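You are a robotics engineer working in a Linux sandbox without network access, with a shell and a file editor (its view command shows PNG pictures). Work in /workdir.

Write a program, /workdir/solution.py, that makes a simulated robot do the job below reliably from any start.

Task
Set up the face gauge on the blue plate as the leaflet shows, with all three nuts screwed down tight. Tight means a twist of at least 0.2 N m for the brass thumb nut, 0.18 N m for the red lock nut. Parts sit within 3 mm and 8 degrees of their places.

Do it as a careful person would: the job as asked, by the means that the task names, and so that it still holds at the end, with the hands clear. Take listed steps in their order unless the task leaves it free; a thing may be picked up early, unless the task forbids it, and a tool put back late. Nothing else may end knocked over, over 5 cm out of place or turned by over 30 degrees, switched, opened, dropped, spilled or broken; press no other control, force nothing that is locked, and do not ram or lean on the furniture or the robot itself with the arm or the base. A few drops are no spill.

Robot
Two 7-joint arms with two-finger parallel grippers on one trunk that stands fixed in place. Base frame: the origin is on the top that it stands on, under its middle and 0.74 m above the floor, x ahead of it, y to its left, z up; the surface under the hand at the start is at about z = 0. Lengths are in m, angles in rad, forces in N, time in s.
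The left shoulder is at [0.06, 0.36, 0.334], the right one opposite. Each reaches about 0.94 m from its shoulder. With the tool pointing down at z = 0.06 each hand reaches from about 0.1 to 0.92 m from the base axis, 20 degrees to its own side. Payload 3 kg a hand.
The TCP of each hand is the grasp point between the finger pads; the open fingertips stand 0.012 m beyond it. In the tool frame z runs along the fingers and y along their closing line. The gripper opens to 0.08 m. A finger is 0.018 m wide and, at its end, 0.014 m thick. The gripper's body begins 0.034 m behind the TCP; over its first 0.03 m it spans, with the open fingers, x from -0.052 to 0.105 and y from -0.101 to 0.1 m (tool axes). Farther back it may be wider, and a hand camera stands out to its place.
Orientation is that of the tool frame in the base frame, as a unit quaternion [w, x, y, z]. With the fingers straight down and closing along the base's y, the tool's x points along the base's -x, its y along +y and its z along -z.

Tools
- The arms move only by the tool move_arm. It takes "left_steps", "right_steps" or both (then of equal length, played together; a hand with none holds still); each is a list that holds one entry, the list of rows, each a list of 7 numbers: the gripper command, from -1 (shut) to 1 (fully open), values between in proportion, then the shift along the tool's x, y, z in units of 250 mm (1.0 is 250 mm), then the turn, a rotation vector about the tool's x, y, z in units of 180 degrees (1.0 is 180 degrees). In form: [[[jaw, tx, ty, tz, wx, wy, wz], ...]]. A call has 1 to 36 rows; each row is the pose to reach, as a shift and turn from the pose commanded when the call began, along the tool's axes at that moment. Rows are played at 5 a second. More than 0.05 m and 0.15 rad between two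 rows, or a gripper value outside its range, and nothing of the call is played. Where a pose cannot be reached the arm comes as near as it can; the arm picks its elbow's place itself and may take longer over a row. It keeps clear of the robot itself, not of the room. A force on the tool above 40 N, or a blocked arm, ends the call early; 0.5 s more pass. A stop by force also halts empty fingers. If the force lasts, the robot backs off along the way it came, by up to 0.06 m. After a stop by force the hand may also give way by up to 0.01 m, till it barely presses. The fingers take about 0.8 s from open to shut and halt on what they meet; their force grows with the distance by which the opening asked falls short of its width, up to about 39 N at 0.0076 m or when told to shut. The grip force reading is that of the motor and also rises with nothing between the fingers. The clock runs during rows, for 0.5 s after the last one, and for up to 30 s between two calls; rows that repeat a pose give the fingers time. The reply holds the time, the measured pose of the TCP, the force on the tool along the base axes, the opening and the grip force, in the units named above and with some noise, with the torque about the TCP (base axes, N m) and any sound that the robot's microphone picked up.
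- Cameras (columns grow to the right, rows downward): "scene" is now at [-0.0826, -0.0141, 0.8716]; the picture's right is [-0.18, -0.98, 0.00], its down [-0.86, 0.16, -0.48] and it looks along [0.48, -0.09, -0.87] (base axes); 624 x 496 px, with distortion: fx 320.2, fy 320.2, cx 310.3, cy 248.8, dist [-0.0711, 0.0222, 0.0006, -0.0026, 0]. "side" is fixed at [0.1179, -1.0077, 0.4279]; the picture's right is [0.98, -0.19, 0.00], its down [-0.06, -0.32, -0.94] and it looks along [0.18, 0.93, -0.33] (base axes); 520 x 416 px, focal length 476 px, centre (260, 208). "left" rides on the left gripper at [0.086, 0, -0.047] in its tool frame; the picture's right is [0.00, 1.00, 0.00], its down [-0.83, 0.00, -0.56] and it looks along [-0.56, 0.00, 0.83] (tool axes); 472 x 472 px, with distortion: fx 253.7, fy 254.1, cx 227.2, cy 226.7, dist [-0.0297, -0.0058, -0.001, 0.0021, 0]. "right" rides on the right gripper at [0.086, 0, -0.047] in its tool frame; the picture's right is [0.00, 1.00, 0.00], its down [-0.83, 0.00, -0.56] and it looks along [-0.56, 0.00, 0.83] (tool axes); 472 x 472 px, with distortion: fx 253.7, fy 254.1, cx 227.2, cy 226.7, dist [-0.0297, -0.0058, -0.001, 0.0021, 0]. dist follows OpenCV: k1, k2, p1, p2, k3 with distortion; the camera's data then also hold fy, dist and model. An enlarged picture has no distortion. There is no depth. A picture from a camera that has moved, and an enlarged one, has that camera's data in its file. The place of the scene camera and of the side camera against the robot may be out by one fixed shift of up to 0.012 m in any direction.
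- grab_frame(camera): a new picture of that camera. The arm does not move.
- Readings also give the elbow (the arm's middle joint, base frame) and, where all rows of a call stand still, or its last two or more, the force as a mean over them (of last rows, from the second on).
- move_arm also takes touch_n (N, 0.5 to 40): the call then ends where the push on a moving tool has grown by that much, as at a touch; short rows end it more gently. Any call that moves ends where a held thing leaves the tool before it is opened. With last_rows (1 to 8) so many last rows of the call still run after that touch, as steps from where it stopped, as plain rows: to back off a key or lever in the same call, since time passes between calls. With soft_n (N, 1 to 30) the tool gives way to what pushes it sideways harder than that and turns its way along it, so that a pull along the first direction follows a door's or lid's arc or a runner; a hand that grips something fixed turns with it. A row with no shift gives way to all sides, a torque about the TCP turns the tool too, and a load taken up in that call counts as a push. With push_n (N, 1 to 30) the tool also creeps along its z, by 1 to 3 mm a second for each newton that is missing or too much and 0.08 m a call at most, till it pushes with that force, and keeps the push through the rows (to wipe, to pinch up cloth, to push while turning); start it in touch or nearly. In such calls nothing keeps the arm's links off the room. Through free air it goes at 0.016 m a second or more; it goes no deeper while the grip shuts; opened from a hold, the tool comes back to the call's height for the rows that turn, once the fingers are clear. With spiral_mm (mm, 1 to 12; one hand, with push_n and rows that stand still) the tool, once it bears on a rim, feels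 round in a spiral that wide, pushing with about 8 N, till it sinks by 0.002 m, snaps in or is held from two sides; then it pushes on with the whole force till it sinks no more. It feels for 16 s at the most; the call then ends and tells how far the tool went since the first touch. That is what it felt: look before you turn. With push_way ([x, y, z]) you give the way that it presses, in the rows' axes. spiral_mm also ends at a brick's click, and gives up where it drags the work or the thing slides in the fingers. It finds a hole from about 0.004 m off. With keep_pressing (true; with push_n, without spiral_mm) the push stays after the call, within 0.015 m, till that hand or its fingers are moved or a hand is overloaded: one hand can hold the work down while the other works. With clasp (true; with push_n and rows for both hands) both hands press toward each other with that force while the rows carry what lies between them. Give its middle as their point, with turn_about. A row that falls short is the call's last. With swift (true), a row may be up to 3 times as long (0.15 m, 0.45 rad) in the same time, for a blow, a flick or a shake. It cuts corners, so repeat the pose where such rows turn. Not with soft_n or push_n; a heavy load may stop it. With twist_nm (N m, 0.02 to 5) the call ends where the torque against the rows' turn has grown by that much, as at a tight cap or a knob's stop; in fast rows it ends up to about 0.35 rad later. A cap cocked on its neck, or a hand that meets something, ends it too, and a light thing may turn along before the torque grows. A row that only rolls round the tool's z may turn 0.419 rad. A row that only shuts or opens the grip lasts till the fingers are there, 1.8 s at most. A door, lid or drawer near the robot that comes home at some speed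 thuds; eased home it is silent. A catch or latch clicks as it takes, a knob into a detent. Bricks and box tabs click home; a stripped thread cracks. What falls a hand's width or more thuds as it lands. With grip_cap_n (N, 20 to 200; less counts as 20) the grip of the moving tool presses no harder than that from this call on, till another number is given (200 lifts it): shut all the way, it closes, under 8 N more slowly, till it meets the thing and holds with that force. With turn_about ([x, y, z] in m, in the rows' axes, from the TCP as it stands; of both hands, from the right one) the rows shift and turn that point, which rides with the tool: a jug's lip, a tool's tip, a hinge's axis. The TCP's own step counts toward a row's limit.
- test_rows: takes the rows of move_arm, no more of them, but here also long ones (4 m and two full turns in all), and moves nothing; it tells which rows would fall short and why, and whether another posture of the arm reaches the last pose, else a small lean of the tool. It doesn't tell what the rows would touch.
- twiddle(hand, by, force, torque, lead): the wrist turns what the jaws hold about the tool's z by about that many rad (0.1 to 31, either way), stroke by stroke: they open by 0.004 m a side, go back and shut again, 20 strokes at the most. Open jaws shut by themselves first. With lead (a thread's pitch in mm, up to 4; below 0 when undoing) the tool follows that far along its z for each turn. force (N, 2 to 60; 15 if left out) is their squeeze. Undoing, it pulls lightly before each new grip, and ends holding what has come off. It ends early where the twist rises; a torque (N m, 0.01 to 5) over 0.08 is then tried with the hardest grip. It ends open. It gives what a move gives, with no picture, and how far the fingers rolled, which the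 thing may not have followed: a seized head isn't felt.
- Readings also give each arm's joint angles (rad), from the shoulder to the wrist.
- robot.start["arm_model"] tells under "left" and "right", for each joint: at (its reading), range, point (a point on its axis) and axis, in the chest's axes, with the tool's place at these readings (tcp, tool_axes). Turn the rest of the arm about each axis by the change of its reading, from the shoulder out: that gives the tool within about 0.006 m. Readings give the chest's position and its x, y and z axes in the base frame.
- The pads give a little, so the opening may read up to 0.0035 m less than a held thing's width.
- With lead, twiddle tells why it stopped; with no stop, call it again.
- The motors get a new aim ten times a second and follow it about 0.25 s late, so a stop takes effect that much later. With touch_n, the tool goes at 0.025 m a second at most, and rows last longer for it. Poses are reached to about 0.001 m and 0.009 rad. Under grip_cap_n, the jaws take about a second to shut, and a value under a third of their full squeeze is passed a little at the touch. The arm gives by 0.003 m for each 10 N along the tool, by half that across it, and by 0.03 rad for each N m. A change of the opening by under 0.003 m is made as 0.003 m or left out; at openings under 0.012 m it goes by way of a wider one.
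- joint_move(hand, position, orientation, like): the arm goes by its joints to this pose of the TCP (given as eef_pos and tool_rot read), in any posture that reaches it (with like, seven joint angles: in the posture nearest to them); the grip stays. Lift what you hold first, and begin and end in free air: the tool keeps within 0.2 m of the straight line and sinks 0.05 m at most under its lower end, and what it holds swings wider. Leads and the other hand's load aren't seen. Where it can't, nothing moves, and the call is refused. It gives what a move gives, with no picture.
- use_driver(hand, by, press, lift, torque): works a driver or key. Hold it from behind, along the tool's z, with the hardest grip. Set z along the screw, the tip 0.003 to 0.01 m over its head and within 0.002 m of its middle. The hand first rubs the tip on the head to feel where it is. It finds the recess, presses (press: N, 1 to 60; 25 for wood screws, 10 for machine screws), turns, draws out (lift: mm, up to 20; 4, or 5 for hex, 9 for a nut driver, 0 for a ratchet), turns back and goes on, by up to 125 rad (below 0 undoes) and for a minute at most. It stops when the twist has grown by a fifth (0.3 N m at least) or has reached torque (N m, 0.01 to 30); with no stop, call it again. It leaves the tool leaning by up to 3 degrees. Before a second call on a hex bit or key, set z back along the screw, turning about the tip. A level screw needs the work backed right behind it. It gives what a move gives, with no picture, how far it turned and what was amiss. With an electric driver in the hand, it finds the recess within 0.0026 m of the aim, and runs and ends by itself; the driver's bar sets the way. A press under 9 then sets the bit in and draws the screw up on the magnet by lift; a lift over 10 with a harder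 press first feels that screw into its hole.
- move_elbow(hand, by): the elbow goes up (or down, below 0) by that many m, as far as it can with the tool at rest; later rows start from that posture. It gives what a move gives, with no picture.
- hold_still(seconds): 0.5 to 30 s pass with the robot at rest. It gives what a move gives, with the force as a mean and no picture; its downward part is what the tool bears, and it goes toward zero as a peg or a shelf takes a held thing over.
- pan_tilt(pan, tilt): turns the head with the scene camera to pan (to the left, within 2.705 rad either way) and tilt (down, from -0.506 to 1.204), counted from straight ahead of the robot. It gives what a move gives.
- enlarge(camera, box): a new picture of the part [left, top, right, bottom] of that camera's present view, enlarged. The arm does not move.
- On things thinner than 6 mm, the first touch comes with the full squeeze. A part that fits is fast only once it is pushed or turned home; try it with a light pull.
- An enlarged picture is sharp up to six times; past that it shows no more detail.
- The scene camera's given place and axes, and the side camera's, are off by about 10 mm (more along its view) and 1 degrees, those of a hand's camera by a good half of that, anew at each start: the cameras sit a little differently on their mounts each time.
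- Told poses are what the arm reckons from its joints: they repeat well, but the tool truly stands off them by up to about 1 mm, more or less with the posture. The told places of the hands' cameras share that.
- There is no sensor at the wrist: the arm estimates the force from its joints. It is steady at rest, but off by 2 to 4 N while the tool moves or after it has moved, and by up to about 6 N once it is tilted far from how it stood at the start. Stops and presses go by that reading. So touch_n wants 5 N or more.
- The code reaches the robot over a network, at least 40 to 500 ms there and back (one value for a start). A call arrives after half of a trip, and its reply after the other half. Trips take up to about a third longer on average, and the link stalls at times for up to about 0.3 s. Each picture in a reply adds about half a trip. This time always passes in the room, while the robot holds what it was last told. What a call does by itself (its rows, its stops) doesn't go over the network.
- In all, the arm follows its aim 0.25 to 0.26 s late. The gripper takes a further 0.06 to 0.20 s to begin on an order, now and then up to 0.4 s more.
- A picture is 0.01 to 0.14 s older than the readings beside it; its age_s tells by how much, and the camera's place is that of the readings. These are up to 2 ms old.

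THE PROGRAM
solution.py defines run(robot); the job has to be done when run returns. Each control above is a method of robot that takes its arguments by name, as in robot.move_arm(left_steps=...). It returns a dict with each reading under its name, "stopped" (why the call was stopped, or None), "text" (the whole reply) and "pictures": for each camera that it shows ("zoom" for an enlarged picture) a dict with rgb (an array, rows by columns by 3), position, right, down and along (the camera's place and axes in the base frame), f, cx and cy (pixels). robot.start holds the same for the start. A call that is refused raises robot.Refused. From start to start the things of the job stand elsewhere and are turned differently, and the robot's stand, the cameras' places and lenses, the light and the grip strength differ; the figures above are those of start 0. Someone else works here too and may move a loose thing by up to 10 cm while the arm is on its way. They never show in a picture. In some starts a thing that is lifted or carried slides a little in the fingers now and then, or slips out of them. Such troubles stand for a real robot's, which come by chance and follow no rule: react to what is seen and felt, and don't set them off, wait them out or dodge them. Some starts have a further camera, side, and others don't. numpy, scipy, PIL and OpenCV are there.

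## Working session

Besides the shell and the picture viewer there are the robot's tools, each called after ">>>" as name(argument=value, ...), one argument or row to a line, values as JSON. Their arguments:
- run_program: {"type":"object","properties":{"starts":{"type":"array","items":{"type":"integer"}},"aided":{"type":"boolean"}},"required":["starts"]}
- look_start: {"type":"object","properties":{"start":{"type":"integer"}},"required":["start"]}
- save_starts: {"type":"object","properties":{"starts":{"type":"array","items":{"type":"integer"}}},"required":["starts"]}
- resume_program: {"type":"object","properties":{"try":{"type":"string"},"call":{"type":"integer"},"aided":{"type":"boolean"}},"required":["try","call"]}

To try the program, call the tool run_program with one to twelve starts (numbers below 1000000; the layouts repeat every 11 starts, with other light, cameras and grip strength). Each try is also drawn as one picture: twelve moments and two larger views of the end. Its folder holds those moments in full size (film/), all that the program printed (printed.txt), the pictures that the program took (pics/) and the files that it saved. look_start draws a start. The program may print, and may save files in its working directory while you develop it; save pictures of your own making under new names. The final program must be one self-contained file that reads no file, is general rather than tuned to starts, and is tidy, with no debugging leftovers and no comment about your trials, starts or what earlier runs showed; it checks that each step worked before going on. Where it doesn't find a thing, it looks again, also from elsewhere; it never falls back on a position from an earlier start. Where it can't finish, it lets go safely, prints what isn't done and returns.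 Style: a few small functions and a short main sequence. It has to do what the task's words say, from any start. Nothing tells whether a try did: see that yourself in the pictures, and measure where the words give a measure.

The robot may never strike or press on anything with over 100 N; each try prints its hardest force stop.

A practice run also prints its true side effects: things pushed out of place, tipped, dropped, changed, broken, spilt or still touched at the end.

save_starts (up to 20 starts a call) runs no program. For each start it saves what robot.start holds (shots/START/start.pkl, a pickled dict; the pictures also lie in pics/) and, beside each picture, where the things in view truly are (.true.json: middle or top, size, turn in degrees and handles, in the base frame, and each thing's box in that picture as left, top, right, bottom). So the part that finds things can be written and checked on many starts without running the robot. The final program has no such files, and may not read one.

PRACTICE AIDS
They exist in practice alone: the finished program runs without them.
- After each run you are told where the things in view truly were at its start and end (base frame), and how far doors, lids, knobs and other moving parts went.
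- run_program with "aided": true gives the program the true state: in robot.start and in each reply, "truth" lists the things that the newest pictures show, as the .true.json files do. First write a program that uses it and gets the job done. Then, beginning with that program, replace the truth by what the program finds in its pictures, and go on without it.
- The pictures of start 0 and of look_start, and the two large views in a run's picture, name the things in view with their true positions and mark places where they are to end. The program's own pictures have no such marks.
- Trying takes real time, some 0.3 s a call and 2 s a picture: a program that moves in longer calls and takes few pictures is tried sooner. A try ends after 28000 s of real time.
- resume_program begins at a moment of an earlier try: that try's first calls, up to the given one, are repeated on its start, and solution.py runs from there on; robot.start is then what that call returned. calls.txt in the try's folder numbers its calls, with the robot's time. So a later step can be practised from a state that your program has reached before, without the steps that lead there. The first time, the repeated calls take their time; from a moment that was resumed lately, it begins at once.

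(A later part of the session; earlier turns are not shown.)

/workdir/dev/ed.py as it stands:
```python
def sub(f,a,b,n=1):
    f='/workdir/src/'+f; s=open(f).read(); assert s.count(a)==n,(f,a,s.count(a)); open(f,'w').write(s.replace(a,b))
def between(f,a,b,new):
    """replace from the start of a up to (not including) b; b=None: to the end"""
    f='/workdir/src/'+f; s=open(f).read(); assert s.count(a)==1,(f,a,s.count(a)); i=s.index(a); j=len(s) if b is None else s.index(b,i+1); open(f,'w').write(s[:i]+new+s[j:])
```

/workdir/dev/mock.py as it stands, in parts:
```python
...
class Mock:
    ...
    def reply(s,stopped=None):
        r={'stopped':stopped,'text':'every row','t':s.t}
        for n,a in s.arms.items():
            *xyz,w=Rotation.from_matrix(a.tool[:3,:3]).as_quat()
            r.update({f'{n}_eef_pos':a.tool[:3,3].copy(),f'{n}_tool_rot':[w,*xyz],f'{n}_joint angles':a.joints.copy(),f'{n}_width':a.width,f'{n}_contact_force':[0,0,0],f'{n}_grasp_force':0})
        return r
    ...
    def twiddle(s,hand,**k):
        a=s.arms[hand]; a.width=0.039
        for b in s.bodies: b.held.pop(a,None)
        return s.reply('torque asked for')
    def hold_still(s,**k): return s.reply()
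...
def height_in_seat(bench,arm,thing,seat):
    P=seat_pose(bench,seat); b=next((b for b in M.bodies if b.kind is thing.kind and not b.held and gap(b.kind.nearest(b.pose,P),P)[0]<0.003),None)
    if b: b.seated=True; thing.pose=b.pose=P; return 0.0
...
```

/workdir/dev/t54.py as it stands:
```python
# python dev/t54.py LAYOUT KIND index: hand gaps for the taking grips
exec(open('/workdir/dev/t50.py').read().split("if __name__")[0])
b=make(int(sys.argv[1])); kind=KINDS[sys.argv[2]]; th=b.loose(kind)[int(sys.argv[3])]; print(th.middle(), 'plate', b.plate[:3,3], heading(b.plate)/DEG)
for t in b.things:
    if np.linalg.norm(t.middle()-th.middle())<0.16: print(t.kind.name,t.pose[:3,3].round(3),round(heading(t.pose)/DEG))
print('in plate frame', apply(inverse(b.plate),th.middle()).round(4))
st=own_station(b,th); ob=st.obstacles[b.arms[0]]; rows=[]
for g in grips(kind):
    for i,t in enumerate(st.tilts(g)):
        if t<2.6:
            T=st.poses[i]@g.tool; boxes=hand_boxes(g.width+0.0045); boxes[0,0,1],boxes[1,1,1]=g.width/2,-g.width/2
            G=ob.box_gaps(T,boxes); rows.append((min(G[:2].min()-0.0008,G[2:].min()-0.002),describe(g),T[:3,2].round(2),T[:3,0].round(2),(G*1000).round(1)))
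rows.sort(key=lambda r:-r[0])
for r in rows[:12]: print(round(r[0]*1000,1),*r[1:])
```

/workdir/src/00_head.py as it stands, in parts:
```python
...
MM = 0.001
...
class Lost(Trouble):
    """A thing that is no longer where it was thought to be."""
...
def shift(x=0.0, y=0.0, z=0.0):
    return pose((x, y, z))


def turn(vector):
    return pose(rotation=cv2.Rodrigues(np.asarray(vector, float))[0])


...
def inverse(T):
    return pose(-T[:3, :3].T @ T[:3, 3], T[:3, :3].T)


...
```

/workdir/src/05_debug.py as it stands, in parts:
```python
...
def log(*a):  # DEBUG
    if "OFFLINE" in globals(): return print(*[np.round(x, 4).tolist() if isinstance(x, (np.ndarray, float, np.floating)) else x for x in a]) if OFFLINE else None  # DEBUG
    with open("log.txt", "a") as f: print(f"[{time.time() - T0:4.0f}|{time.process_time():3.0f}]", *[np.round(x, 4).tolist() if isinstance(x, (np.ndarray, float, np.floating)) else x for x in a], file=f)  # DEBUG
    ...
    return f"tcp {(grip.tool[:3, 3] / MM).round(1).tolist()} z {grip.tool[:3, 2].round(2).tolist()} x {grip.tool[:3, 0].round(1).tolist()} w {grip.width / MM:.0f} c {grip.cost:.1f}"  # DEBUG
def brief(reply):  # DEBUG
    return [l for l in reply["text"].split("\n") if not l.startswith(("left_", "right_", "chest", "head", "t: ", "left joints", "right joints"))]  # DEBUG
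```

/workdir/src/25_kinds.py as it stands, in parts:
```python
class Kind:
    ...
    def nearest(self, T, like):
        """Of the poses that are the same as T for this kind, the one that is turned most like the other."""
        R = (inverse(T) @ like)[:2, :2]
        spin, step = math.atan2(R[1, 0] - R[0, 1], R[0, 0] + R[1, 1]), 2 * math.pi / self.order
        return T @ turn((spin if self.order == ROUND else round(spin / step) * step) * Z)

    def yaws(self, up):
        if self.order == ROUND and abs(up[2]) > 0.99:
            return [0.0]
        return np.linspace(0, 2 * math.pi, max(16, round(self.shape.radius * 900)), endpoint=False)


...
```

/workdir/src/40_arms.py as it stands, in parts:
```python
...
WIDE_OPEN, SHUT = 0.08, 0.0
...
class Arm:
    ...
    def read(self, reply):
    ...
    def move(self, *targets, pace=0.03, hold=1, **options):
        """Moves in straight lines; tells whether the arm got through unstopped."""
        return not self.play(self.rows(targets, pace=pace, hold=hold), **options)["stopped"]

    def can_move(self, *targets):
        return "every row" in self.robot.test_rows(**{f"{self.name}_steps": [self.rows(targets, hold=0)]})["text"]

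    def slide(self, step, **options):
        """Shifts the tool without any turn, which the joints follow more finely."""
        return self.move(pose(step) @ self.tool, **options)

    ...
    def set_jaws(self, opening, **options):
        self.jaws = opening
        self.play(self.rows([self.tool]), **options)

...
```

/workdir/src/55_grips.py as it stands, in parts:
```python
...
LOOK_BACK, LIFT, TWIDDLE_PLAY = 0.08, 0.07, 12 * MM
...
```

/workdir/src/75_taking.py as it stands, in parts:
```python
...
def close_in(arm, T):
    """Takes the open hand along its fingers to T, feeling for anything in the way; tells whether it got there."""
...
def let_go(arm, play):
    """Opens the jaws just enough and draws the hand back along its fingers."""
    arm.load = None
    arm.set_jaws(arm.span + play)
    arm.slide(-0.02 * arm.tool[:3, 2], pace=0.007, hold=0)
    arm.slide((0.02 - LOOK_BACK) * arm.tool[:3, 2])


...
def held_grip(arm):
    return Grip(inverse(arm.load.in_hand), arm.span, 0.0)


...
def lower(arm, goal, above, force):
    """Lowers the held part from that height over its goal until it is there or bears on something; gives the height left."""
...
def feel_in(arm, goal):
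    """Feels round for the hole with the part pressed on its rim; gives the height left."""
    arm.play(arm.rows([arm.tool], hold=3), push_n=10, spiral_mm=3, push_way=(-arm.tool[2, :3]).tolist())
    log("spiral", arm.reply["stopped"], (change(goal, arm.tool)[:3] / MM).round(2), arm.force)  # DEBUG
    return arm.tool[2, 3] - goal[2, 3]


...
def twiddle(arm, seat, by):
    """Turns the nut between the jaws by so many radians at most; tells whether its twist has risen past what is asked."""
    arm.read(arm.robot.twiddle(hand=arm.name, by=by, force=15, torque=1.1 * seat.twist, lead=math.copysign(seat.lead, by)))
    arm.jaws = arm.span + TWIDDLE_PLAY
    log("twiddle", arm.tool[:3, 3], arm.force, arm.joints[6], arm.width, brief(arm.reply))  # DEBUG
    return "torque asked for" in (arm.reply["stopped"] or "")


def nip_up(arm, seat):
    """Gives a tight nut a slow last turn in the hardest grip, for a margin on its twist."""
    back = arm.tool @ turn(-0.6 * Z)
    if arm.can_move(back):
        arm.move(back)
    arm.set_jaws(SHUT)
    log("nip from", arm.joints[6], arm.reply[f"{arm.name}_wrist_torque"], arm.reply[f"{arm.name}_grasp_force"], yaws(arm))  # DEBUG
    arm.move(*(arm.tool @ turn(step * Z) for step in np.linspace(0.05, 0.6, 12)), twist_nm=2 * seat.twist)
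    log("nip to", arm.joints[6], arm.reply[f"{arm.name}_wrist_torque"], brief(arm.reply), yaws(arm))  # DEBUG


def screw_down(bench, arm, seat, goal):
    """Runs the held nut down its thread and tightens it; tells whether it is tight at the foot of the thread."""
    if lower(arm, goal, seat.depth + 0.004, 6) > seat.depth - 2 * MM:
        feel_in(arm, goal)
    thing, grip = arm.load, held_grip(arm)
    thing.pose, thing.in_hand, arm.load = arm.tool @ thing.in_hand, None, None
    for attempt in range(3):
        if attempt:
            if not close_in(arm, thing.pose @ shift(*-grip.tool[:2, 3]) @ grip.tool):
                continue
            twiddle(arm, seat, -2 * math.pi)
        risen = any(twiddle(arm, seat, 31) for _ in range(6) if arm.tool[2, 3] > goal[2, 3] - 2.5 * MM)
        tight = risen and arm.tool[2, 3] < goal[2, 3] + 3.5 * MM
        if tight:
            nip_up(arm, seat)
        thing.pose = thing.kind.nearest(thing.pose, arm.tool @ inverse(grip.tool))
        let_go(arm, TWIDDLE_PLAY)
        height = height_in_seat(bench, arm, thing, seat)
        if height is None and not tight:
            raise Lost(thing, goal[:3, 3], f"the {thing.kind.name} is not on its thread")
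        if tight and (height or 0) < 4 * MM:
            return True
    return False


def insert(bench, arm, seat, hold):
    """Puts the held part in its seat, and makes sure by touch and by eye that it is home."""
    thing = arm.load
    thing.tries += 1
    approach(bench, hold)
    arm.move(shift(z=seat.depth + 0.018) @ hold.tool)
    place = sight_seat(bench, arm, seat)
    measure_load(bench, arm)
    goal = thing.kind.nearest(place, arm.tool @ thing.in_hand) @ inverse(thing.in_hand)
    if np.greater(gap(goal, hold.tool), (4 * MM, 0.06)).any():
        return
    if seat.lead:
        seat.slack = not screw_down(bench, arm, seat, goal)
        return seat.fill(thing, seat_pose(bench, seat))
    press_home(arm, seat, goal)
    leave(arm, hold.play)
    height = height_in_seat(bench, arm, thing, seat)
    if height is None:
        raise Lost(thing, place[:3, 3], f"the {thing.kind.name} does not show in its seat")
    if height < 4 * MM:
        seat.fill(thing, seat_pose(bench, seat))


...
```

```bash
cd /workdir && for f in $(grep -l "twiddle" runs/01[0-9]*/log.txt); do echo == $f; grep -B4 -A3 "twiddle" $f | grep -v "] check \|] found " | cut -c1-190 | head -24; done
```

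```text
== runs/013_start10/log.txt
[ 725|113] deliver 0.1512 tcp [0.2, 0.3, 16.8] z [-0.0, 0.01, -1.0] x [-1.0, 0.0, 0.0] w 26 c 0.0
[ 740|113] plate 45 0.7909 [-0.18, 0.3, -0.09, -0.06, -0.05, -0.11]
[ 743|113] in hand 46 brass nut 0.6711 1 [0.09, 0.28, 0.13, 0.27, 0.24, -0.01]
[ 752|113] lowered True [0.18, -0.18, 7.73] [-0.9, -0.6, 3.2]
[ 833|113] twiddle None [0.22, -0.74, 4.83] [-0.9, 1.3, 2.1] [1.744, 0.335, -0.625, 2.498, 0.518, 0.4, 2.072] ['t: 584.7', 'fingers rolled: 18.151', 'strokes: 7'] 0.0389
[ 909|113] twiddle None [0.22, -0.44, 1.93] [-1.5, 0.3, 3.6] [1.733, 0.346, -0.614, 2.491, 0.511, 0.407, 2.091] ['t: 647.3', 'fingers rolled: 15.708', 'strokes: 6'] 0.0389
[ 971|113] twiddle the twist at the wrist rose to the torque asked for [-0.18, -0.14, 0.73] [-1.6, 0.6, 1.6] [1.365, 0.288, -0.286, 2.513, 0.197, 0.349, 1.204] ['t: 684.6', 'fingers rolled: 
[ 978|113] seated 47 0.8045 [0.48, 0.06, -0.05, 0.0, 0.0, 0.37] t 689.4
[ 978|113] STATE brass nut 337
[ 982|118] direct 2.3541
--
[1371|267] deliver 1.4389 tcp [4.1, -0.1, 14.2] z [-0.0, -0.0, -1.0] x [-1.0, 0.0, 0.0] w 26 c 0.0
[1383|267] plate 59 0.8055 [-0.32, 0.01, 0.26, -0.01, -0.03, 0.0]
[1386|267] in hand 60 brass nut 0.6827 1 [-0.06, -0.05, 0.12, 0.19, 0.14, -0.02]
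[1392|267] lowered True [0.05, 0.04, 7.32] [-2.7, 0.7, 2.1]
[1451|267] twiddle None [-2.09, -3.34, 3.4] [-1.4, 0.9, 1.8] [0.841, 0.122, 0.058, 2.777, -0.031, 0.237, 1.829] ['t: 1100.1', 'fingers rolled: 17.628', 'strokes: 7'] 0.0396
[1510|267] twiddle None [-1.79, -3.44, 0.1] [-3.0, 0.4, 2.0] [0.801, 0.134, 0.089, 2.77, -0.077, 0.244, 1.868] ['t: 1161.7', 'fingers rolled: 15.708', 'strokes: 6'] 0.0403
[1565|267] twiddle the twist at the wrist rose to the torque asked for [-1.89, -3.34, -1.0] [-1.3, -0.5, 1.9] [0.656, 0.141, 0.22, 2.77, -0.105, 0.237, 1.082] ['t: 1199.0', 'fingers rolled: 
[1571|267] seated 61 0.7805 [-0.01, 0.3, -0.11, 0.0, 0.01, 0.19] t 1203.9
[1571|267] STATE brass nut 497
[1572|268] direct 1.6709
== runs/018_start198/log.txt
[1509|229] deliver 0.0943 tcp [-0.1, -0.3, 16.2] z [0.0, 0.0, -1.0] x [0.5, 0.9, 0.0] w 26 c 0.0
[1521|230] plate 68 0.7967 [0.96, -0.86, 0.22, 0.11, 0.09, -0.03]
[1525|230] in hand 69 brass nut 0.7267 1 [0.71, 0.83, -0.78, 1.06, 0.38, -0.0]
[1539|230] lowered True [-0.04, -0.1, 7.53] [0.1, 0.4, -0.3]
[1611|230] twiddle [0.2949, -0.0599, 0.0812] [0.3, 0.8, -1.3] -3.313 0.0389 ['fingers rolled: 19.722', 'strokes: 7']
[1690|230] twiddle [0.295, -0.0598, 0.0805] [-1.0, -0.3, -0.6] -3.311 0.0389 ['fingers rolled: 15.708', 'strokes: 6']
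[1741|230] twiddle [0.2946, -0.0597, 0.0813] [0.6, -0.2, -1.6] -2.281 0.0386 ['fingers rolled: 5.096', 'strokes: 4', 'stopped: the twist at the wrist rose to the torque asked for']
[1747|230] seated 70 0.3231 [-0.1, -0.09, 3.37, 0.03, -0.03, 0.0] t 1103.3
[1747|230] TROUBLE the brass nut is not on its thread
[1752|231] seated 71 0.397 [-0.1, -0.1, 1.19, 0.02, -0.03, -0.01] t 1107.4
== runs/019_start228/log.txt
[ 881|223] plate 31 0.7404 [0.19, -0.08, -0.11, 0.03, 0.0, 0.03]
[ 885|224] column 32 0.6291 [0.19, -0.1, -0.12, -0.04, -0.59, -0.39]
[ 889|224] in hand 33 red nut 0.7735 1 [0.95, 0.34, -0.66, 0.16, 0.29, -0.01]
[ 894|224] lowered True [0.61, -0.46, 6.16] [-0.4, -0.9, 0.2]
[ 990|224] twiddle [0.3703, -0.059, 0.1131] [-0.9, -1.0, 0.8] -3.396 0.0377 ['fingers rolled: 19.548', 'strokes: 7']
[1089|224] twiddle [0.3702, -0.0585, 0.1117] [0.2, -0.6, -1.2] -3.37 0.0377 ['fingers rolled: 15.708', 'strokes: 6']
[1164|224] twiddle [0.3717, -0.0596, 0.1116] [0.2, 0.7, -2.5] -1.145 0.0377 ['fingers rolled: 6.789', 'strokes: 5', 'stopped: the twist at the wrist rose to the torque asked for']
[1171|224] plate 34 0.8079 [-0.0, 0.05, -0.04, 0.07, 0.0, 0.02]
[1174|224] column 35 0.6817 [-0.15, 0.08, -0.03, 0.37, -0.84, 0.14]
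[1177|224] seated 36 0.7795 [0.21, 0.09, -0.7, -0.02, 0.03, -0.0] t 647.0
--
[1244|229] torque -1 -0.1405 [-0.28, -0.1, -0.06] 0.0241
[1247|229] torque -1 -0.1754 [-0.14, -0.01, -0.07] 0.0241
[1249|229] torque -1 -0.2022 [0.07, -0.12, 0.06] 0.024
[1252|229] torque -1 -0.2372 [0.06, -0.15, 0.0] 0.024
[1297|229] twiddle [0.3727, -0.0603, 0.1099] [-1.0, -1.8, -2.1] -2.323 0.0374 ['fingers rolled: 6.004', 'strokes: 4']
[1305|230] left jump short None [0.3, 0.2, 0.3, -0.2, -0.1, -0.1] [-0.55, -0.06, 0.74, 2.21, -0.11, 1.04, -1.84] [-0.34, -0.06, 0.54, 2.21, -0.13, 1.04, -1.83] []
[1307|230] MEM 317
== runs/019_start230/log.txt
[ 618|139] column 29 0.5688 [-0.2, 0.05, 0.1, -0.73, -0.47, 1.53]
[ 621|139] in hand 30 red nut 0.7419 1 [0.68, -0.07, -0.38, -0.06, 0.19, 0.06]
[ 626|139] lowered True [0.25, 0.31, 12.06] [1.0, -0.7, 1.5]
[ 644|139] spiral stopped in row 4 (right hand): it sank and bears again, or is held from two sides; the commanded pose is now the measured one [0.39, 3.05, 6.26] [1.0, -3.3, 1.0]
[ 737|139] twiddle [0.3704, -0.0084, 0.1151] [0.6, -1.6, 0.5] 1.733 0.0378 ['fingers rolled: 17.279', 'strokes: 7']
[ 831|139] twiddle [0.3706, -0.0085, 0.1119] [1.6, -0.7, 0.8] 1.735 0.0378 ['fingers rolled: 15.708', 'strokes: 6']
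[ 906|139] twiddle [0.3709, -0.0098, 0.1098] [1.8, 0.5, 0.9] 0.026 0.0377 ['fingers rolled: 7.575', 'strokes: 5', 'stopped: the twist at the wrist rose to the torque asked for']
[ 913|139] plate 31 0.7778 [-0.09, -0.01, 0.09, -0.08, 0.01, 0.05]
[ 916|139] column 32 0.6521 [-0.23, 0.22, 0.07, -1.29, -0.91, 1.36]
[ 918|139] seated 33 0.5739 [-0.24, -0.39, -2.72, 0.06, -0.03, 0.22] t 483.0
--
[1004|147] torque -1 -0.1431 [0.0, -0.18, -0.22] 0.0242
[1006|147] torque -1 -0.1772 [0.02, -0.15, -0.18] 0.0241
[1009|147] torque -1 -0.2063 [-0.01, -0.27, -0.11] 0.0241
[1011|147] torque -1 -0.2374 [0.01, -0.21, -0.02] 0.0239
[1079|147] twiddle [0.3703, -0.0094, 0.1092] [-2.2, 0.4, -1.1] -2.234 0.0374 ['fingers rolled: 6.004', 'strokes: 6']
[1089|148] MEM 376
```

```bash
cd /workdir && export OMP_NUM_THREADS=1 && cat > /tmp/e.py <<'EOF'
exec(open('/workdir/dev/ed.py').read())
between('75_taking.py','def nip_up(arm, seat):','def insert(','''def nip_up(arm, seat):
    """Gives a tight nut a slow last turn in the hardest grip, for a margin on its twist."""
    back = arm.tool @ turn(-0.6 * Z)
    if arm.can_move(back):
        arm.move(back)
    arm.set_jaws(SHUT)
    log("nip from", arm.joints[6], arm.reply[f"{arm.name}_wrist_torque"], arm.reply[f"{arm.name}_grasp_force"], yaws(arm))  # DEBUG
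    arm.move(*(arm.tool @ turn(step * Z) for step in np.linspace(0.05, 0.6, 12)), twist_nm=2 * seat.twist)
    log("nip to", arm.joints[6], arm.reply[f"{arm.name}_wrist_torque"], brief(arm.reply), yaws(arm))  # DEBUG


def run_down(arm, seat, goal):
    """Turns the nut down its thread, keeping the fingers level with it, and nips it up; tells whether it got tight."""
    level = arm.tool[2, 3]
    for _ in range(5):
        if twiddle(arm, seat, 31):
            nip_up(arm, seat)
            return True
        level = max(goal[2, 3], level - arm.reply["fingers rolled"] / (2 * math.pi) * seat.lead * MM)
        arm.slide((level - arm.tool[2, 3]) * Z)
    return False


def screw_down(bench, arm, seat, goal):
    """Sets the held nut on its thread and screws it down; tells whether it is tight at the foot of the thread."""
    if lower(arm, goal, seat.depth + 0.004, 6) > seat.depth - 2 * MM:
        feel_in(arm, goal)
    thing, grip = arm.load, held_grip(arm)
    thing.pose, thing.in_hand, arm.load = arm.tool @ thing.in_hand, None, None
    for attempt in range(3):
        if attempt:
            if not close_in(arm, thing.pose @ shift(*-grip.tool[:2, 3]) @ grip.tool):
                continue
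            twiddle(arm, seat, -2 * math.pi)
        tight = run_down(arm, seat, goal)
        thing.pose = thing.kind.nearest(thing.pose, arm.tool @ inverse(grip.tool))
        let_go(arm, TWIDDLE_PLAY)
        height = height_in_seat(bench, arm, thing, seat)
        if height is None and not tight:
            raise Lost(thing, goal[:3, 3], f"the {thing.kind.name} is not on its thread")
        if tight and (height or 0) < 4 * MM:
            return True
    return False


''')
sub('05_debug.py','def brief(reply):','''def yaws(arm):  # DEBUG
    return [(x["name"][:3], x["yaw"]) for x in arm.robot.grab_frame(camera=arm.name).get("truth", []) if "nut" in x["name"] or "clamp" in x["name"] or "colu" in x["name"]] if "OFFLINE" not in globals() else None  # DEBUG
def brief(reply):''')
s=open('/workdir/dev/mock.py').read()
s=s.replace("return s.reply('torque asked for')","return {**s.reply('torque asked for'),'fingers rolled':15}")
open('/workdir/dev/mock.py','w').write(s)
EOF
python /tmp/e.py; sed -n 60,92p dev/mock.py; (timeout 500 python -u dev/mock.py -v -f 4 7 > /tmp/m7.txt 2>&1 &); timeout 400 python -u dev/mock.py -v 6 > /tmp/m6.txt 2>&1; cut -c1-200 /tmp/m6.txt | head -30; tail -4 /tmp/m6.txt;  cut -c1-200 /tmp/m7.txt | head -40
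```

```text
        for j in J[1:]: s.put(a,j,a.frames(j)[0,-1],ob)
        s.trouble(a); return s.reply()
    def walk(s,a,rows):
        j,T0=a.joints,a.tool
        for row in rows:
            T=T0@nudge(np.eye(4),np.r_[np.array(row[1:4])*0.25,np.array(row[4:])*math.pi]); j=a.follow(j,T)
            if j is None: return
            yield j,T
    def test_rows(s,**k):
        (n,rows),=k.items(); return {'text':'every row' if len(list(s.walk(s.arms[n[:-6]],rows[0])))==len(rows[0]) else 'no'}
    def move_arm(s,touch_n=None,push_n=None,spiral_mm=None,push_way=None,**k):
        s.calls['move']+=1; (n,rows),=k.items(); a,rows=s.arms[n[:-6]],rows[0]; want=(rows[0][0]+1)*0.04
        assert len(rows)<=36,len(rows)
        R=np.array([[0]*7]+rows); assert np.linalg.norm(np.diff(R[:,1:4],axis=0),axis=1).max()*0.25<=0.05 and np.linalg.norm(np.diff(R[:,4:],axis=0),axis=1).max()*math.pi<=0.15
        if want>0.001:
            a.width=want
            for b in s.bodies:
                if a in b.held:
                    del b.held[a]
                    if not b.held and not s.near_seat(b):
                        h=apply(b.pose,b.shape.corners)[:,2].min(); up=max(b.kind.rests,key=lambda u:max(b.pose[2,:3]@S[:3,:3]@u for S in symmetries(b.kind)))
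                        s.note('laid',b.kind.name,b.middle().round(3),round(h*1000,1)); b.pose=shift(z=-h)@b.pose
                        if max(b.pose[2,:3]@S[:3,:3]@up for S in symmetries(b.kind))<0.97: s.scatter(b,b.middle(),0.005)
        elif not any(a in b.held for b in s.bodies):
            w=a.width; a.width=0
            for b in s.bodies:
                p=apply(inverse(a.tool)@b.pose,b.shape.cloud); p=p[(np.abs(p[:,0])<0.009)&(np.abs(p[:,2]-0.0025)<0.0095)&(np.abs(p[:,1])<w/2+0.001)]
                if len(p)>2: a.width=np.ptp(p[:,1])-0.0012; b.held[a]=inverse(a.tool)@b.pose; break
        steps=list(s.walk(a,rows)); ob=Obstacles(s.solids(*[b for b in s.bodies if b.kind.name.endswith('nut') and s.near_seat(b)])); moved=steps and gap(a.tool,steps[-1][1])[0]>1e-4
        for j,T in steps if moved else (): s.put(a,j,T,ob)
        if len(steps)<len(rows): s.note('short',a.name,a.tool[:3,3].round(3))
        if moved and a.tool[2,3]>0.09: s.trouble(a)
        return s.reply()
direct 4.0501
hold button [0.3369, 0.193, 0.012] right tcp [-4.0, 0.0, 13.5] z [0.0, 0.0, -1.0] x [-1.0, 0.0, -0.0] w 12 c 2.6 0.3929 0.008
direct 4.2378
in None [0.0, -0.0, -0.0, 0.0, 0.0, 0.0]
closed right 10.8458 of 12.06 0 [0, 0, 0]
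deliver 0.6532 tcp [0.0, 4.0, 13.5] z [-0.0, -0.0, -1.0] x [0.0, 1.0, -0.0] w 12 c 0.0
lowered False [0.0, -0.0, -0.3] [0, 0, 0]
direct 3.0676
hold button [0.4304, 0.1638, 0.012] right tcp [-0.0, 0.0, 13.5] z [0.0, 0.0, -1.0] x [-1.0, 0.0, -0.0] w 12 c 1.6 0.0596 0.008
direct 3.1083
in None [-0.0, -0.0, -0.0, 0.0, 0.0, -0.0]
closed right 10.8582 of 12.06 0 [0, 0, 0]
deliver 0.6173 tcp [-0.0, -0.0, 13.5] z [0.0, 0.0, -1.0] x [-0.7, -0.7, -0.0] w 12 c 0.0
lowered False [0.0, 0.0, -0.3] [0, 0, 0]
direct 2.9616
hold button [0.5332, 0.2702, 0.012] right tcp [-0.0, 0.0, 13.5] z [0.0, 0.0, -1.0] x [-1.0, 0.0, -0.0] w 12 c 1.6 0.1627 0.008
direct 2.973
in None [0.0, -0.0, -0.0, 0.0, -0.0, 0.0]
closed right 10.8538 of 12.06 0 [0, 0, 0]
deliver 0.4826 tcp [-0.0, -0.0, 13.5] z [-0.0, -0.0, -1.0] x [0.7, 0.7, -0.0] w 12 c 0.0
lowered False [0.0, -0.0, -0.3] [0, 0, 0]
direct 2.4892
hold pilot [0.3979, 0.3873, 0.0246] left tcp [-0.0, 0.0, 29.5] z [0.0, 0.0, -1.0] x [-1.0, 0.0, -0.0] w 24 c 1.2 0.672 0.008
direct 2.3266
in None [0.0, 0.0, 0.0, 0.0, -0.0, -0.0]
closed left 23.2186 of 24.46 0 [0, 0, 0]
deliver 0.4398 tcp [-0.0, 0.0, 29.5] z [0.0, -0.0, -1.0] x [-1.0, 0.0, -0.0] w 24 c 0.0
lowered False [0.0, 0.0, -0.3] [0, 0, 0]
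direct 2.1566
hold ring [0.1424, 0.1544, 0.0076] right tcp [-0.0, 0.0, 14.0] z [0.0, 0.0, -1.0] x [-1.0, 0.0, -0.0] w 52 c 1.1 0.7311 0.008
Trouble: the clamp could not be fitted
 158 s [2, 19, 12, 10, 22, 12, 11, 8, 5] {'move': 99, 'joint': 43, 'head': 20} 
    ['clamp: there i*20'] 
    []
direct 4.2764
hold ring [-0.0256, -0.1801, 0.0076] left tcp [-0.0, 0.0, 14.0] z [0.0, 0.0, -1.0] x [-1.0, 0.0, -0.0] w 52 c 1.1 2.6901 0.008
left no route [-1.15, -0.35, 0.0, 2.2, 0.0, 1.29, -0.4] [-0.1687, -1.1831, 1.8193, 2.1209, 1.3481, 1.1683, -0.1005]
ring: the left arm found no way
TROUBLE the left arm found no way
direct 7.6154
hold ring [-0.0256, -0.1801, 0.0076] right tcp [-2.9, 0.0, 15.9] z [0.39, 0.0, -0.92] x [-0.9, 0.0, -0.4] w 52 c 1.4 4.9305 0.008
right no route [-1.15, -0.35, 0.0, 2.2, 0.0, 1.29, -0.4] [0.295, 0.8525, 1.5871, 2.9097, -1.1521, 1.2397, -2.7282]
ring: the right arm found no way
TROUBLE the right arm found no way
direct 8.0474
hold ring [-0.0256, -0.1801, 0.0076] left tcp [-0.0, 0.0, 14.0] z [0.0, 0.0, -1.0] x [-1.0, 0.0, -0.0] w 52 c 1.1 6.4611 0.008
left no route [-1.15, -0.35, 0.0, 2.2, 0.0, 1.29, -0.4] [-0.2417, -0.9723, 1.9405, 2.1346, 1.1808, 0.9844, -0.5711]
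ring: the left arm found no way
TROUBLE the left arm found no way
direct 9.8397
hold ring [-0.0256, -0.1801, 0.0076] left tcp [-4.0, 0.0, 14.0] z [0.0, 0.0, -1.0] x [-1.0, 0.0, -0.0] w 52 c 2.1 7.2082 0.008
left no route [-1.15, -0.35, 0.0, 2.2, 0.0, 1.29, -0.4] [-0.1956, -1.0692, 1.8764, 2.1401, 1.2662, 1.0686, -1.1309]
ring: the left arm found no way
TROUBLE the left arm found no way
direct 11.9048
hold ring [-0.0256, -0.1801, 0.0076] left tcp [-2.9, 0.0, 15.9] z [0.39, 0.0, -0.92] x [-0.9, 0.0, -0.4] w 52 c 1.4 9.213 0.008
left no route [-1.15, -0.35, 0.0, 2.2, 0.0, 1.29, -0.4] [0.0647, -1.2341, 1.8886, 2.2258, 1.1963, 0.7903, 0.6986]
ring: the left arm found no way
TROUBLE the left arm found no way
direct 12.9155
hold ring [-0.0256, -0.1801, 0.0076] right tcp [14.5, 0.0, 18.2] z [-0.26, 0.0, -0.97] x [-1.0, 0.0, 0.3] w 51 c 6.9 5.2172 0.008
right no route [-1.15, -0.35, 0.0, 2.2, 0.0, 1.29, -0.4] [0.0191, 0.8912, 1.6167, 2.9634, -1.1662, 1.0987, 0.7227]
ring: the right arm found no way
TROUBLE the right arm found no way
direct 14.2415
relay (np.float64(14.241519631281292),)
hold ring [-0.0256, -0.1801, 0.0076] left tcp [5.8, 0.0, 15.2] z [-0.26, 0.0, -0.97] x [-1.0, 0.0, 0.3] w 52 c 2.6 10.6361 0.008
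left no route [-1.15, -0.35, 0.0, 2.2, 0.0, 1.29, -0.4] [0.0216, -1.3, 1.8131, 2.194, 1.336, 0.9931, -2.5809]
ring: the left arm found no way
TROUBLE the left arm found no way
direct 14.5319
relay (np.float64(14.531933712008435),)
hold ring [-0.0256, -0.1801, 0.0076] right tcp [-14.5, 0.0, 18.2] z [0.26, 0.0, -0.97] x [-1.0, 0.0, -0.3] w 51 c 6.9 6.8172 0.008
right no route [-1.15, -0.35, 0.0, 2.2, 0.0, 1.29, -0.4] [0.0136, 0.8431, 1.633, 2.9675, -1.1366, 1.0563, -2.4371]
```

```bash
cd /workdir && export OMP_NUM_THREADS=1 && pkill -f dev/mock.py; grep -n -A12 "hold clamp\|TROUBLE" /tmp/m6.txt | cut -c1-200 | head -40; python dev/t54.py 6 clamp 0 | cut -c1-250;  python dev/t54.py 6 clamp 1 | cut -c1-250; sed -n 40,80p /tmp/m7.txt | cut -c1-200
```

```text
51:hold clamp [0.3554, -0.2241, 0.0055] right tcp [-0.0, 0.0, 13.5] z [0.0, 0.0, -1.0] x [-1.0, 0.0, -0.0] w 22 c 0.7 0.8657 0.008
52-direct 2.5619
53:hold clamp [0.356, -0.225, 0.0055] left tcp [-0.0, 0.0, 13.5] z [0.0, 0.0, -1.0] x [-1.0, 0.0, -0.0] w 22 c 0.7 0.3199 0.008
54-direct 2.2803
55-in None [0.0, -0.0, -0.0, -0.0, -0.0, 0.0]
56-closed left 20.5 of 21.7 0 [0, 0, 0]
57-deliver 1.5015 tcp [0.0, 0.0, 13.5] z [0.0, -0.0, -1.0] x [-1.0, -0.0, -0.0] w 22 c 0.0
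58-lowered False [0.0, 0.0, -0.3] [0, 0, 0]
59-direct None
60-relay None
61-direct None
62-relay None
63-clamp: there is no way to take the clamp
64:TROUBLE there is no way to take the clamp
65-direct None
66-relay None
67-clamp: there is no way to take the clamp
68:TROUBLE there is no way to take the clamp
69-direct None
70-relay None
71-clamp: there is no way to take the clamp
72:TROUBLE there is no way to take the clamp
73-direct None
74-relay None
75-clamp: there is no way to take the clamp
76:TROUBLE there is no way to take the clamp
77-direct None
78-relay None
79-clamp: there is no way to take the clamp
80:TROUBLE there is no way to take the clamp
81-direct None
82-relay None
83-clamp: there is no way to take the clamp
84:TROUBLE there is no way to take the clamp
85-direct None
86-relay None
87-clamp: there is no way to take the clamp
88:TROUBLE there is no way to take the clamp
89-direct None
90-relay None
[ 0.17522304 -0.25575305  0.00549934] plate [0.295 0.09  0.022] 0.0
clamp [ 0.176 -0.256 -0.   ] 137
in plate frame [-0.1198 -0.3458 -0.0165]
2.2 tcp [1.0, -4.0, 13.5] z [0.0, 0.0, -1.0] x [-0.0, -1.0, -0.0] w 60 c 1.9 [ 0. -0. -1.] [ 0.68  0.74 -0.  ] [ 3.   3.  20.5 20.5 33.5 33.5 35.7 26.7  8.7 24.7  4.7 51.5 71.5]
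-1.3 tcp [1.0, -0.0, 13.5] z [0.0, 0.0, -1.0] x [-0.0, -1.0, -0.0] w 60 c 1.1 [ 0. -0. -1.] [ 0.68  0.74 -0.  ] [ 3.   3.  20.5 20.5 33.5 33.5 31.7 22.7  4.7 20.7  0.7 51.5 71.5]
-5.3 tcp [1.1, 4.0, 13.5] z [0.0, 0.0, -1.0] x [-0.0, -1.0, -0.0] w 60 c 1.9 [ 0. -0. -1.] [ 0.68  0.74 -0.  ] [ 3.   3.  20.5 20.5 33.5 33.5 27.7 18.7  0.7 16.7 -3.3 51.5 71.5]
-29.3 tcp [-22.5, 0.0, 17.1] z [0.71, 0.0, -0.71] x [0.7, 0.0, 0.7] w 22 c 2.9 [-0.52  0.48 -0.71] [-0.52  0.48  0.71] [  3.8   3.8  15.   15.   23.8  21.3 -27.3 -25.3  28.6   0.3   8.6  39.7
  48.7]
-34.2 tcp [-23.8, 0.0, 15.5] z [0.5, 0.0, -0.87] x [0.9, 0.0, 0.5] w 22 c 1.6 [-0.37  0.34 -0.87] [-0.64  0.59  0.5 ] [  2.1   2.1  16.6  16.6  27.6  19.8 -32.2 -29.5  15.  -19.   24.1  39.7
  46.7]
-34.6 tcp [-10.5, 0.0, 17.1] z [0.71, 0.0, -0.71] x [0.7, 0.0, 0.7] w 22 c 2.5 [-0.52  0.48 -0.71] [-0.52  0.48  0.71] [  3.8   3.8  15.   15.   23.8  17.7 -32.6 -29.3  22.4  -9.3   8.6  39.7
  47.1]
-35.0 tcp [1.0, 4.0, 13.5] z [0.0, 0.0, -1.0] x [-0.0, 1.0, 0.0] w 60 c 1.9 [ 0. -0. -1.] [-0.68 -0.74  0.  ] [  3.    3.   20.5  20.5  33.5  33.5  27.7  18.7   0.7  16.7  53.5 -33.
 -29.8]
-35.5 tcp [-20.3, 0.0, 17.5] z [0.5, 0.0, -0.87] x [0.9, 0.0, 0.5] w 22 c 2.1 [-0.37  0.34 -0.87] [-0.64  0.59  0.5 ] [  4.1   4.1  18.6  18.6  29.6  18.8 -32.6 -33.5  13.7 -21.7  26.1  39.7
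  46.7]
-36.6 tcp [-11.8, 0.0, 15.5] z [0.5, 0.0, -0.87] x [0.9, 0.0, 0.5] w 22 c 1.3 [-0.37  0.34 -0.87] [-0.64  0.59  0.5 ] [  2.1   2.1  16.6  16.6  27.6  16.3 -33.5 -34.6  11.  -26.2  24.1  39.8
  46.7]
-36.6 tcp [-22.9, 0.0, 15.9] z [0.39, 0.0, -0.92] x [-0.9, 0.0, -0.4] w 22 c 1.5 [-0.29  0.26 -0.92] [ 0.68 -0.62 -0.39] [  2.8   2.8  18.4  18.4  18.6  30.2 -32.6 -34.6  10.3 -26.3  22.9   9.5
  38. ]
-36.6 tcp [-22.9, 0.0, 15.9] z [0.39, 0.0, -0.92] x [0.9, 0.0, 0.4] w 22 c 1.5 [-0.29  0.26 -0.92] [-0.68  0.62  0.39] [  2.8   2.8  18.4  18.4  30.2  18.6 -32.6 -34.6  10.3 -26.3  32.4  39.8
  46.7]
-36.6 tcp [-25.8, 0.0, 15.2] z [0.26, 0.0, -0.97] x [-1.0, 0.0, -0.3] w 22 c 1.5 [-0.19  0.18 -0.97] [ 0.71 -0.65 -0.26] [  2.8   2.8  19.4  19.4  18.5  31.8 -32.6 -34.6   6.9 -31.6  22.7  24.5
  50.5]
[ 0.3559674  -0.22497192  0.00549757] plate [0.295 0.09  0.022] 0.0
clamp [ 0.355 -0.224 -0.   ] -57
brass nut [ 0.267 -0.094  0.   ] 0
sleeve [ 0.434 -0.236 -0.   ] 5
in plate frame [ 0.061  -0.315  -0.0165]
5.2 tcp [-24.0, 0.0, 16.5] z [0.0, 0.0, -1.0] x [-1.0, 0.0, -0.0] w 22 c 1.6 [-0.  0. -1.] [-0.55  0.83  0.  ] [ 6.   6.  23.5 23.5 36.5 36.5 50.5 58.9 87.5 85.5 41.8 42.3 72.3]
5.2 tcp [-24.0, -0.0, 16.5] z [0.0, 0.0, -1.0] x [1.0, 0.0, 0.0] w 22 c 1.6 [-0.  0. -1.] [ 0.55 -0.83 -0.  ] [ 6.   6.  23.5 23.5 36.5 36.5 50.5 58.9 92.1 96.5 56.5 46.1 64.8]
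5.2 tcp [-20.0, 0.0, 16.5] z [0.0, 0.0, -1.0] x [-1.0, 0.0, -0.0] w 22 c 1.3 [-0.  0. -1.] [-0.55  0.83  0.  ] [ 6.   6.  23.5 23.5 36.5 36.5 49.5 56.3 90.4 89.2 40.  43.8 74.5]
5.2 tcp [-20.0, 0.0, 16.5] z [0.0, 0.0, -1.0] x [1.0, 0.0, 0.0] w 22 c 1.3 [-0.  0. -1.] [ 0.55 -0.83 -0.  ] [ 6.   6.  23.5 23.5 36.5 36.5 49.5 56.3 91.2 95.1 56.5 46.1 64.8]
5.2 tcp [-16.0, 0.0, 16.5] z [0.0, 0.0, -1.0] x [-1.0, 0.0, -0.0] w 22 c 1.2 [-0.  0. -1.] [-0.55  0.83  0.  ] [ 6.   6.  23.5 23.5 36.5 36.5 46.  54.  90.5 93.  38.5 45.7 74.5]
5.2 tcp [-16.0, 0.0, 16.5] z [0.0, 0.0, -1.0] x [1.0, 0.0, 0.0] w 22 c 1.2 [-0.  0. -1.] [ 0.55 -0.83 -0.  ] [ 6.   6.  23.5 23.5 36.5 36.5 46.  54.  90.5 93.8 56.5 46.2 64.8]
5.2 tcp [-12.0, 0.0, 16.5] z [0.0, 0.0, -1.0] x [-1.0, 0.0, -0.0] w 22 c 1.0 [-0.  0. -1.] [-0.55  0.83  0.  ] [ 6.   6.  23.5 23.5 36.5 36.5 42.6 51.8 90.  92.6 37.3 47.8 74.5]
5.2 tcp [-12.0, -0.0, 16.5] z [0.0, 0.0, -1.0] x [1.0, 0.0, 0.0] w 22 c 1.0 [-0.  0. -1.] [ 0.55 -0.83 -0.  ] [ 6.   6.  23.5 23.5 36.5 36.5 42.6 51.8 90.  92.6 56.5 46.7 64.8]
5.2 tcp [-8.0, 0.0, 16.5] z [0.0, 0.0, -1.0] x [-1.0, 0.0, -0.0] w 22 c 0.9 [-0.  0. -1.] [-0.55  0.83  0.  ] [ 6.   6.  23.5 23.5 36.5 36.5 39.4 49.8 89.6 91.6 36.4 54.5 74.5]
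5.2 tcp [-8.0, 0.0, 16.5] z [0.0, 0.0, -1.0] x [1.0, 0.0, 0.0] w 22 c 0.9 [-0.  0. -1.] [ 0.55 -0.83 -0.  ] [ 6.   6.  23.5 23.5 36.5 36.5 39.4 49.8 89.6 91.6 56.5 47.6 64.8]
5.2 tcp [-4.0, 0.0, 16.5] z [0.0, 0.0, -1.0] x [-1.0, 0.0, -0.0] w 22 c 0.8 [-0.  0. -1.] [-0.55  0.83  0.  ] [ 6.   6.  23.5 23.5 36.5 36.5 36.3 48.1 89.4 90.8 35.9 54.5 74.5]
5.2 tcp [-4.0, 0.0, 16.5] z [0.0, 0.0, -1.0] x [1.0, 0.0, 0.0] w 22 c 0.8 [-0.  0. -1.] [ 0.55 -0.83 -0.  ] [ 6.   6.  23.5 23.5 36.5 36.5 36.3 48.1 89.4 90.8 56.5 48.5 64.8]
right no route [-1.15, -0.35, 0.0, 2.2, 0.0, 1.29, -0.4] [0.0136, 0.8431, 1.633, 2.9675, -1.1366, 1.0563, -2.4371]
ring: the right arm found no way
TROUBLE the right arm found no way
direct 16.2271
relay (np.float64(16.227131810306375),)
hold ring [-0.0256, -0.1801, 0.0076] left tcp [12.6, 0.0, 18.5] z [0.0, 0.0, -1.0] x [-1.0, 0.0, -0.0] w 51 c 5.9 9.9367 0.008
left no route [-1.15, -0.35, 0.0, 2.2, 0.0, 1.29, -0.4] [-0.2082, -1.1759, 1.8264, 2.0877, 1.3301, 1.167, -0.1005]
ring: the left arm found no way
TROUBLE the left arm found no way
direct 16.3955
relay (np.float64(16.395502052948682),)
hold ring [-0.0256, -0.1801, 0.0076] right tcp [1.9, 0.0, 16.2] z [-0.26, 0.0, -0.97] x [-1.0, 0.0, 0.3] w 52 c 1.4 13.8612 0.008
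direct 16.7908
relay (np.float64(16.790755873800084),)
hold ring [-0.0248, -0.1803, 0.0076] right tcp [-1.9, 0.0, 16.2] z [0.26, 0.0, -0.97] x [-1.0, 0.0, -0.3] w 52 c 1.4 14.4338 0.008
right no route [-2.1712, 0.8201, -1.6477, 3.0089, 1.1225, 1.0082, -0.7934] [2.3084, 0.2856, -0.7214, 2.6954, -2.5021, -0.5557, -0.0621]
ring: the right arm found no way
TROUBLE the right arm found no way
```

```bash
cd /workdir; ls dev runs
```

```text
dev:
all11.sh
bak
base0.py
cal8.pkl
collect.py
collect2.py
ed.py
exp1.py
exp2.py
exp3.py
exp4.py
exp5.py
exp6.py
exp7.py
harness.py
kin0.py
lay_0.pkl
lay_1.pkl
lay_10.pkl
lay_2.pkl
lay_3.pkl
lay_4.pkl
lay_5.pkl
lay_6.pkl
lay_7.pkl
lay_8.pkl
lay_9.pkl
layouts.pkl
mklayouts.py
mkstate.py
mock.py
plate_fit.pkl
show.py
src_bak_018
state.py
t1.py
t10.py
t11.py
t12.py
t13.py
t14.py
t15.py
t16.py
t17.py
t18.py
t19.py
t2.py
t20.py
t21.py
t22.py
t23.py
t24.py
t25.py
t26.py
t27.py
t28.py
t29.py
t3.py
t30.py
t31.py
t32.py
t4.py
t40.py
t41.py
t42.py
t43.py
t44.py
t45.py
t46.py
t5.py
t50.py
t51.py
t52.py
t53.py
t54.py
t6.py
t7.py
t8.py
t9.py
tools.py
truth.py
truth_data.py

runs:
002_start0
003_start0
004_start0
006_start0
007_start1
008_start1
009_start110
009_start111
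009_start112
009_start113
009_start114
009_start115
009_start116
009_start117
009_start118
009_start119
009_start120
010_start10
011_start10
012_start10
013_start10
014_start10
015_start10
016_start10
017_start10
018_start198
018_start199
018_start201
018_start202
018_start203
018_start204
019_start223
019_start225
019_start228
019_start230
020_start228
```

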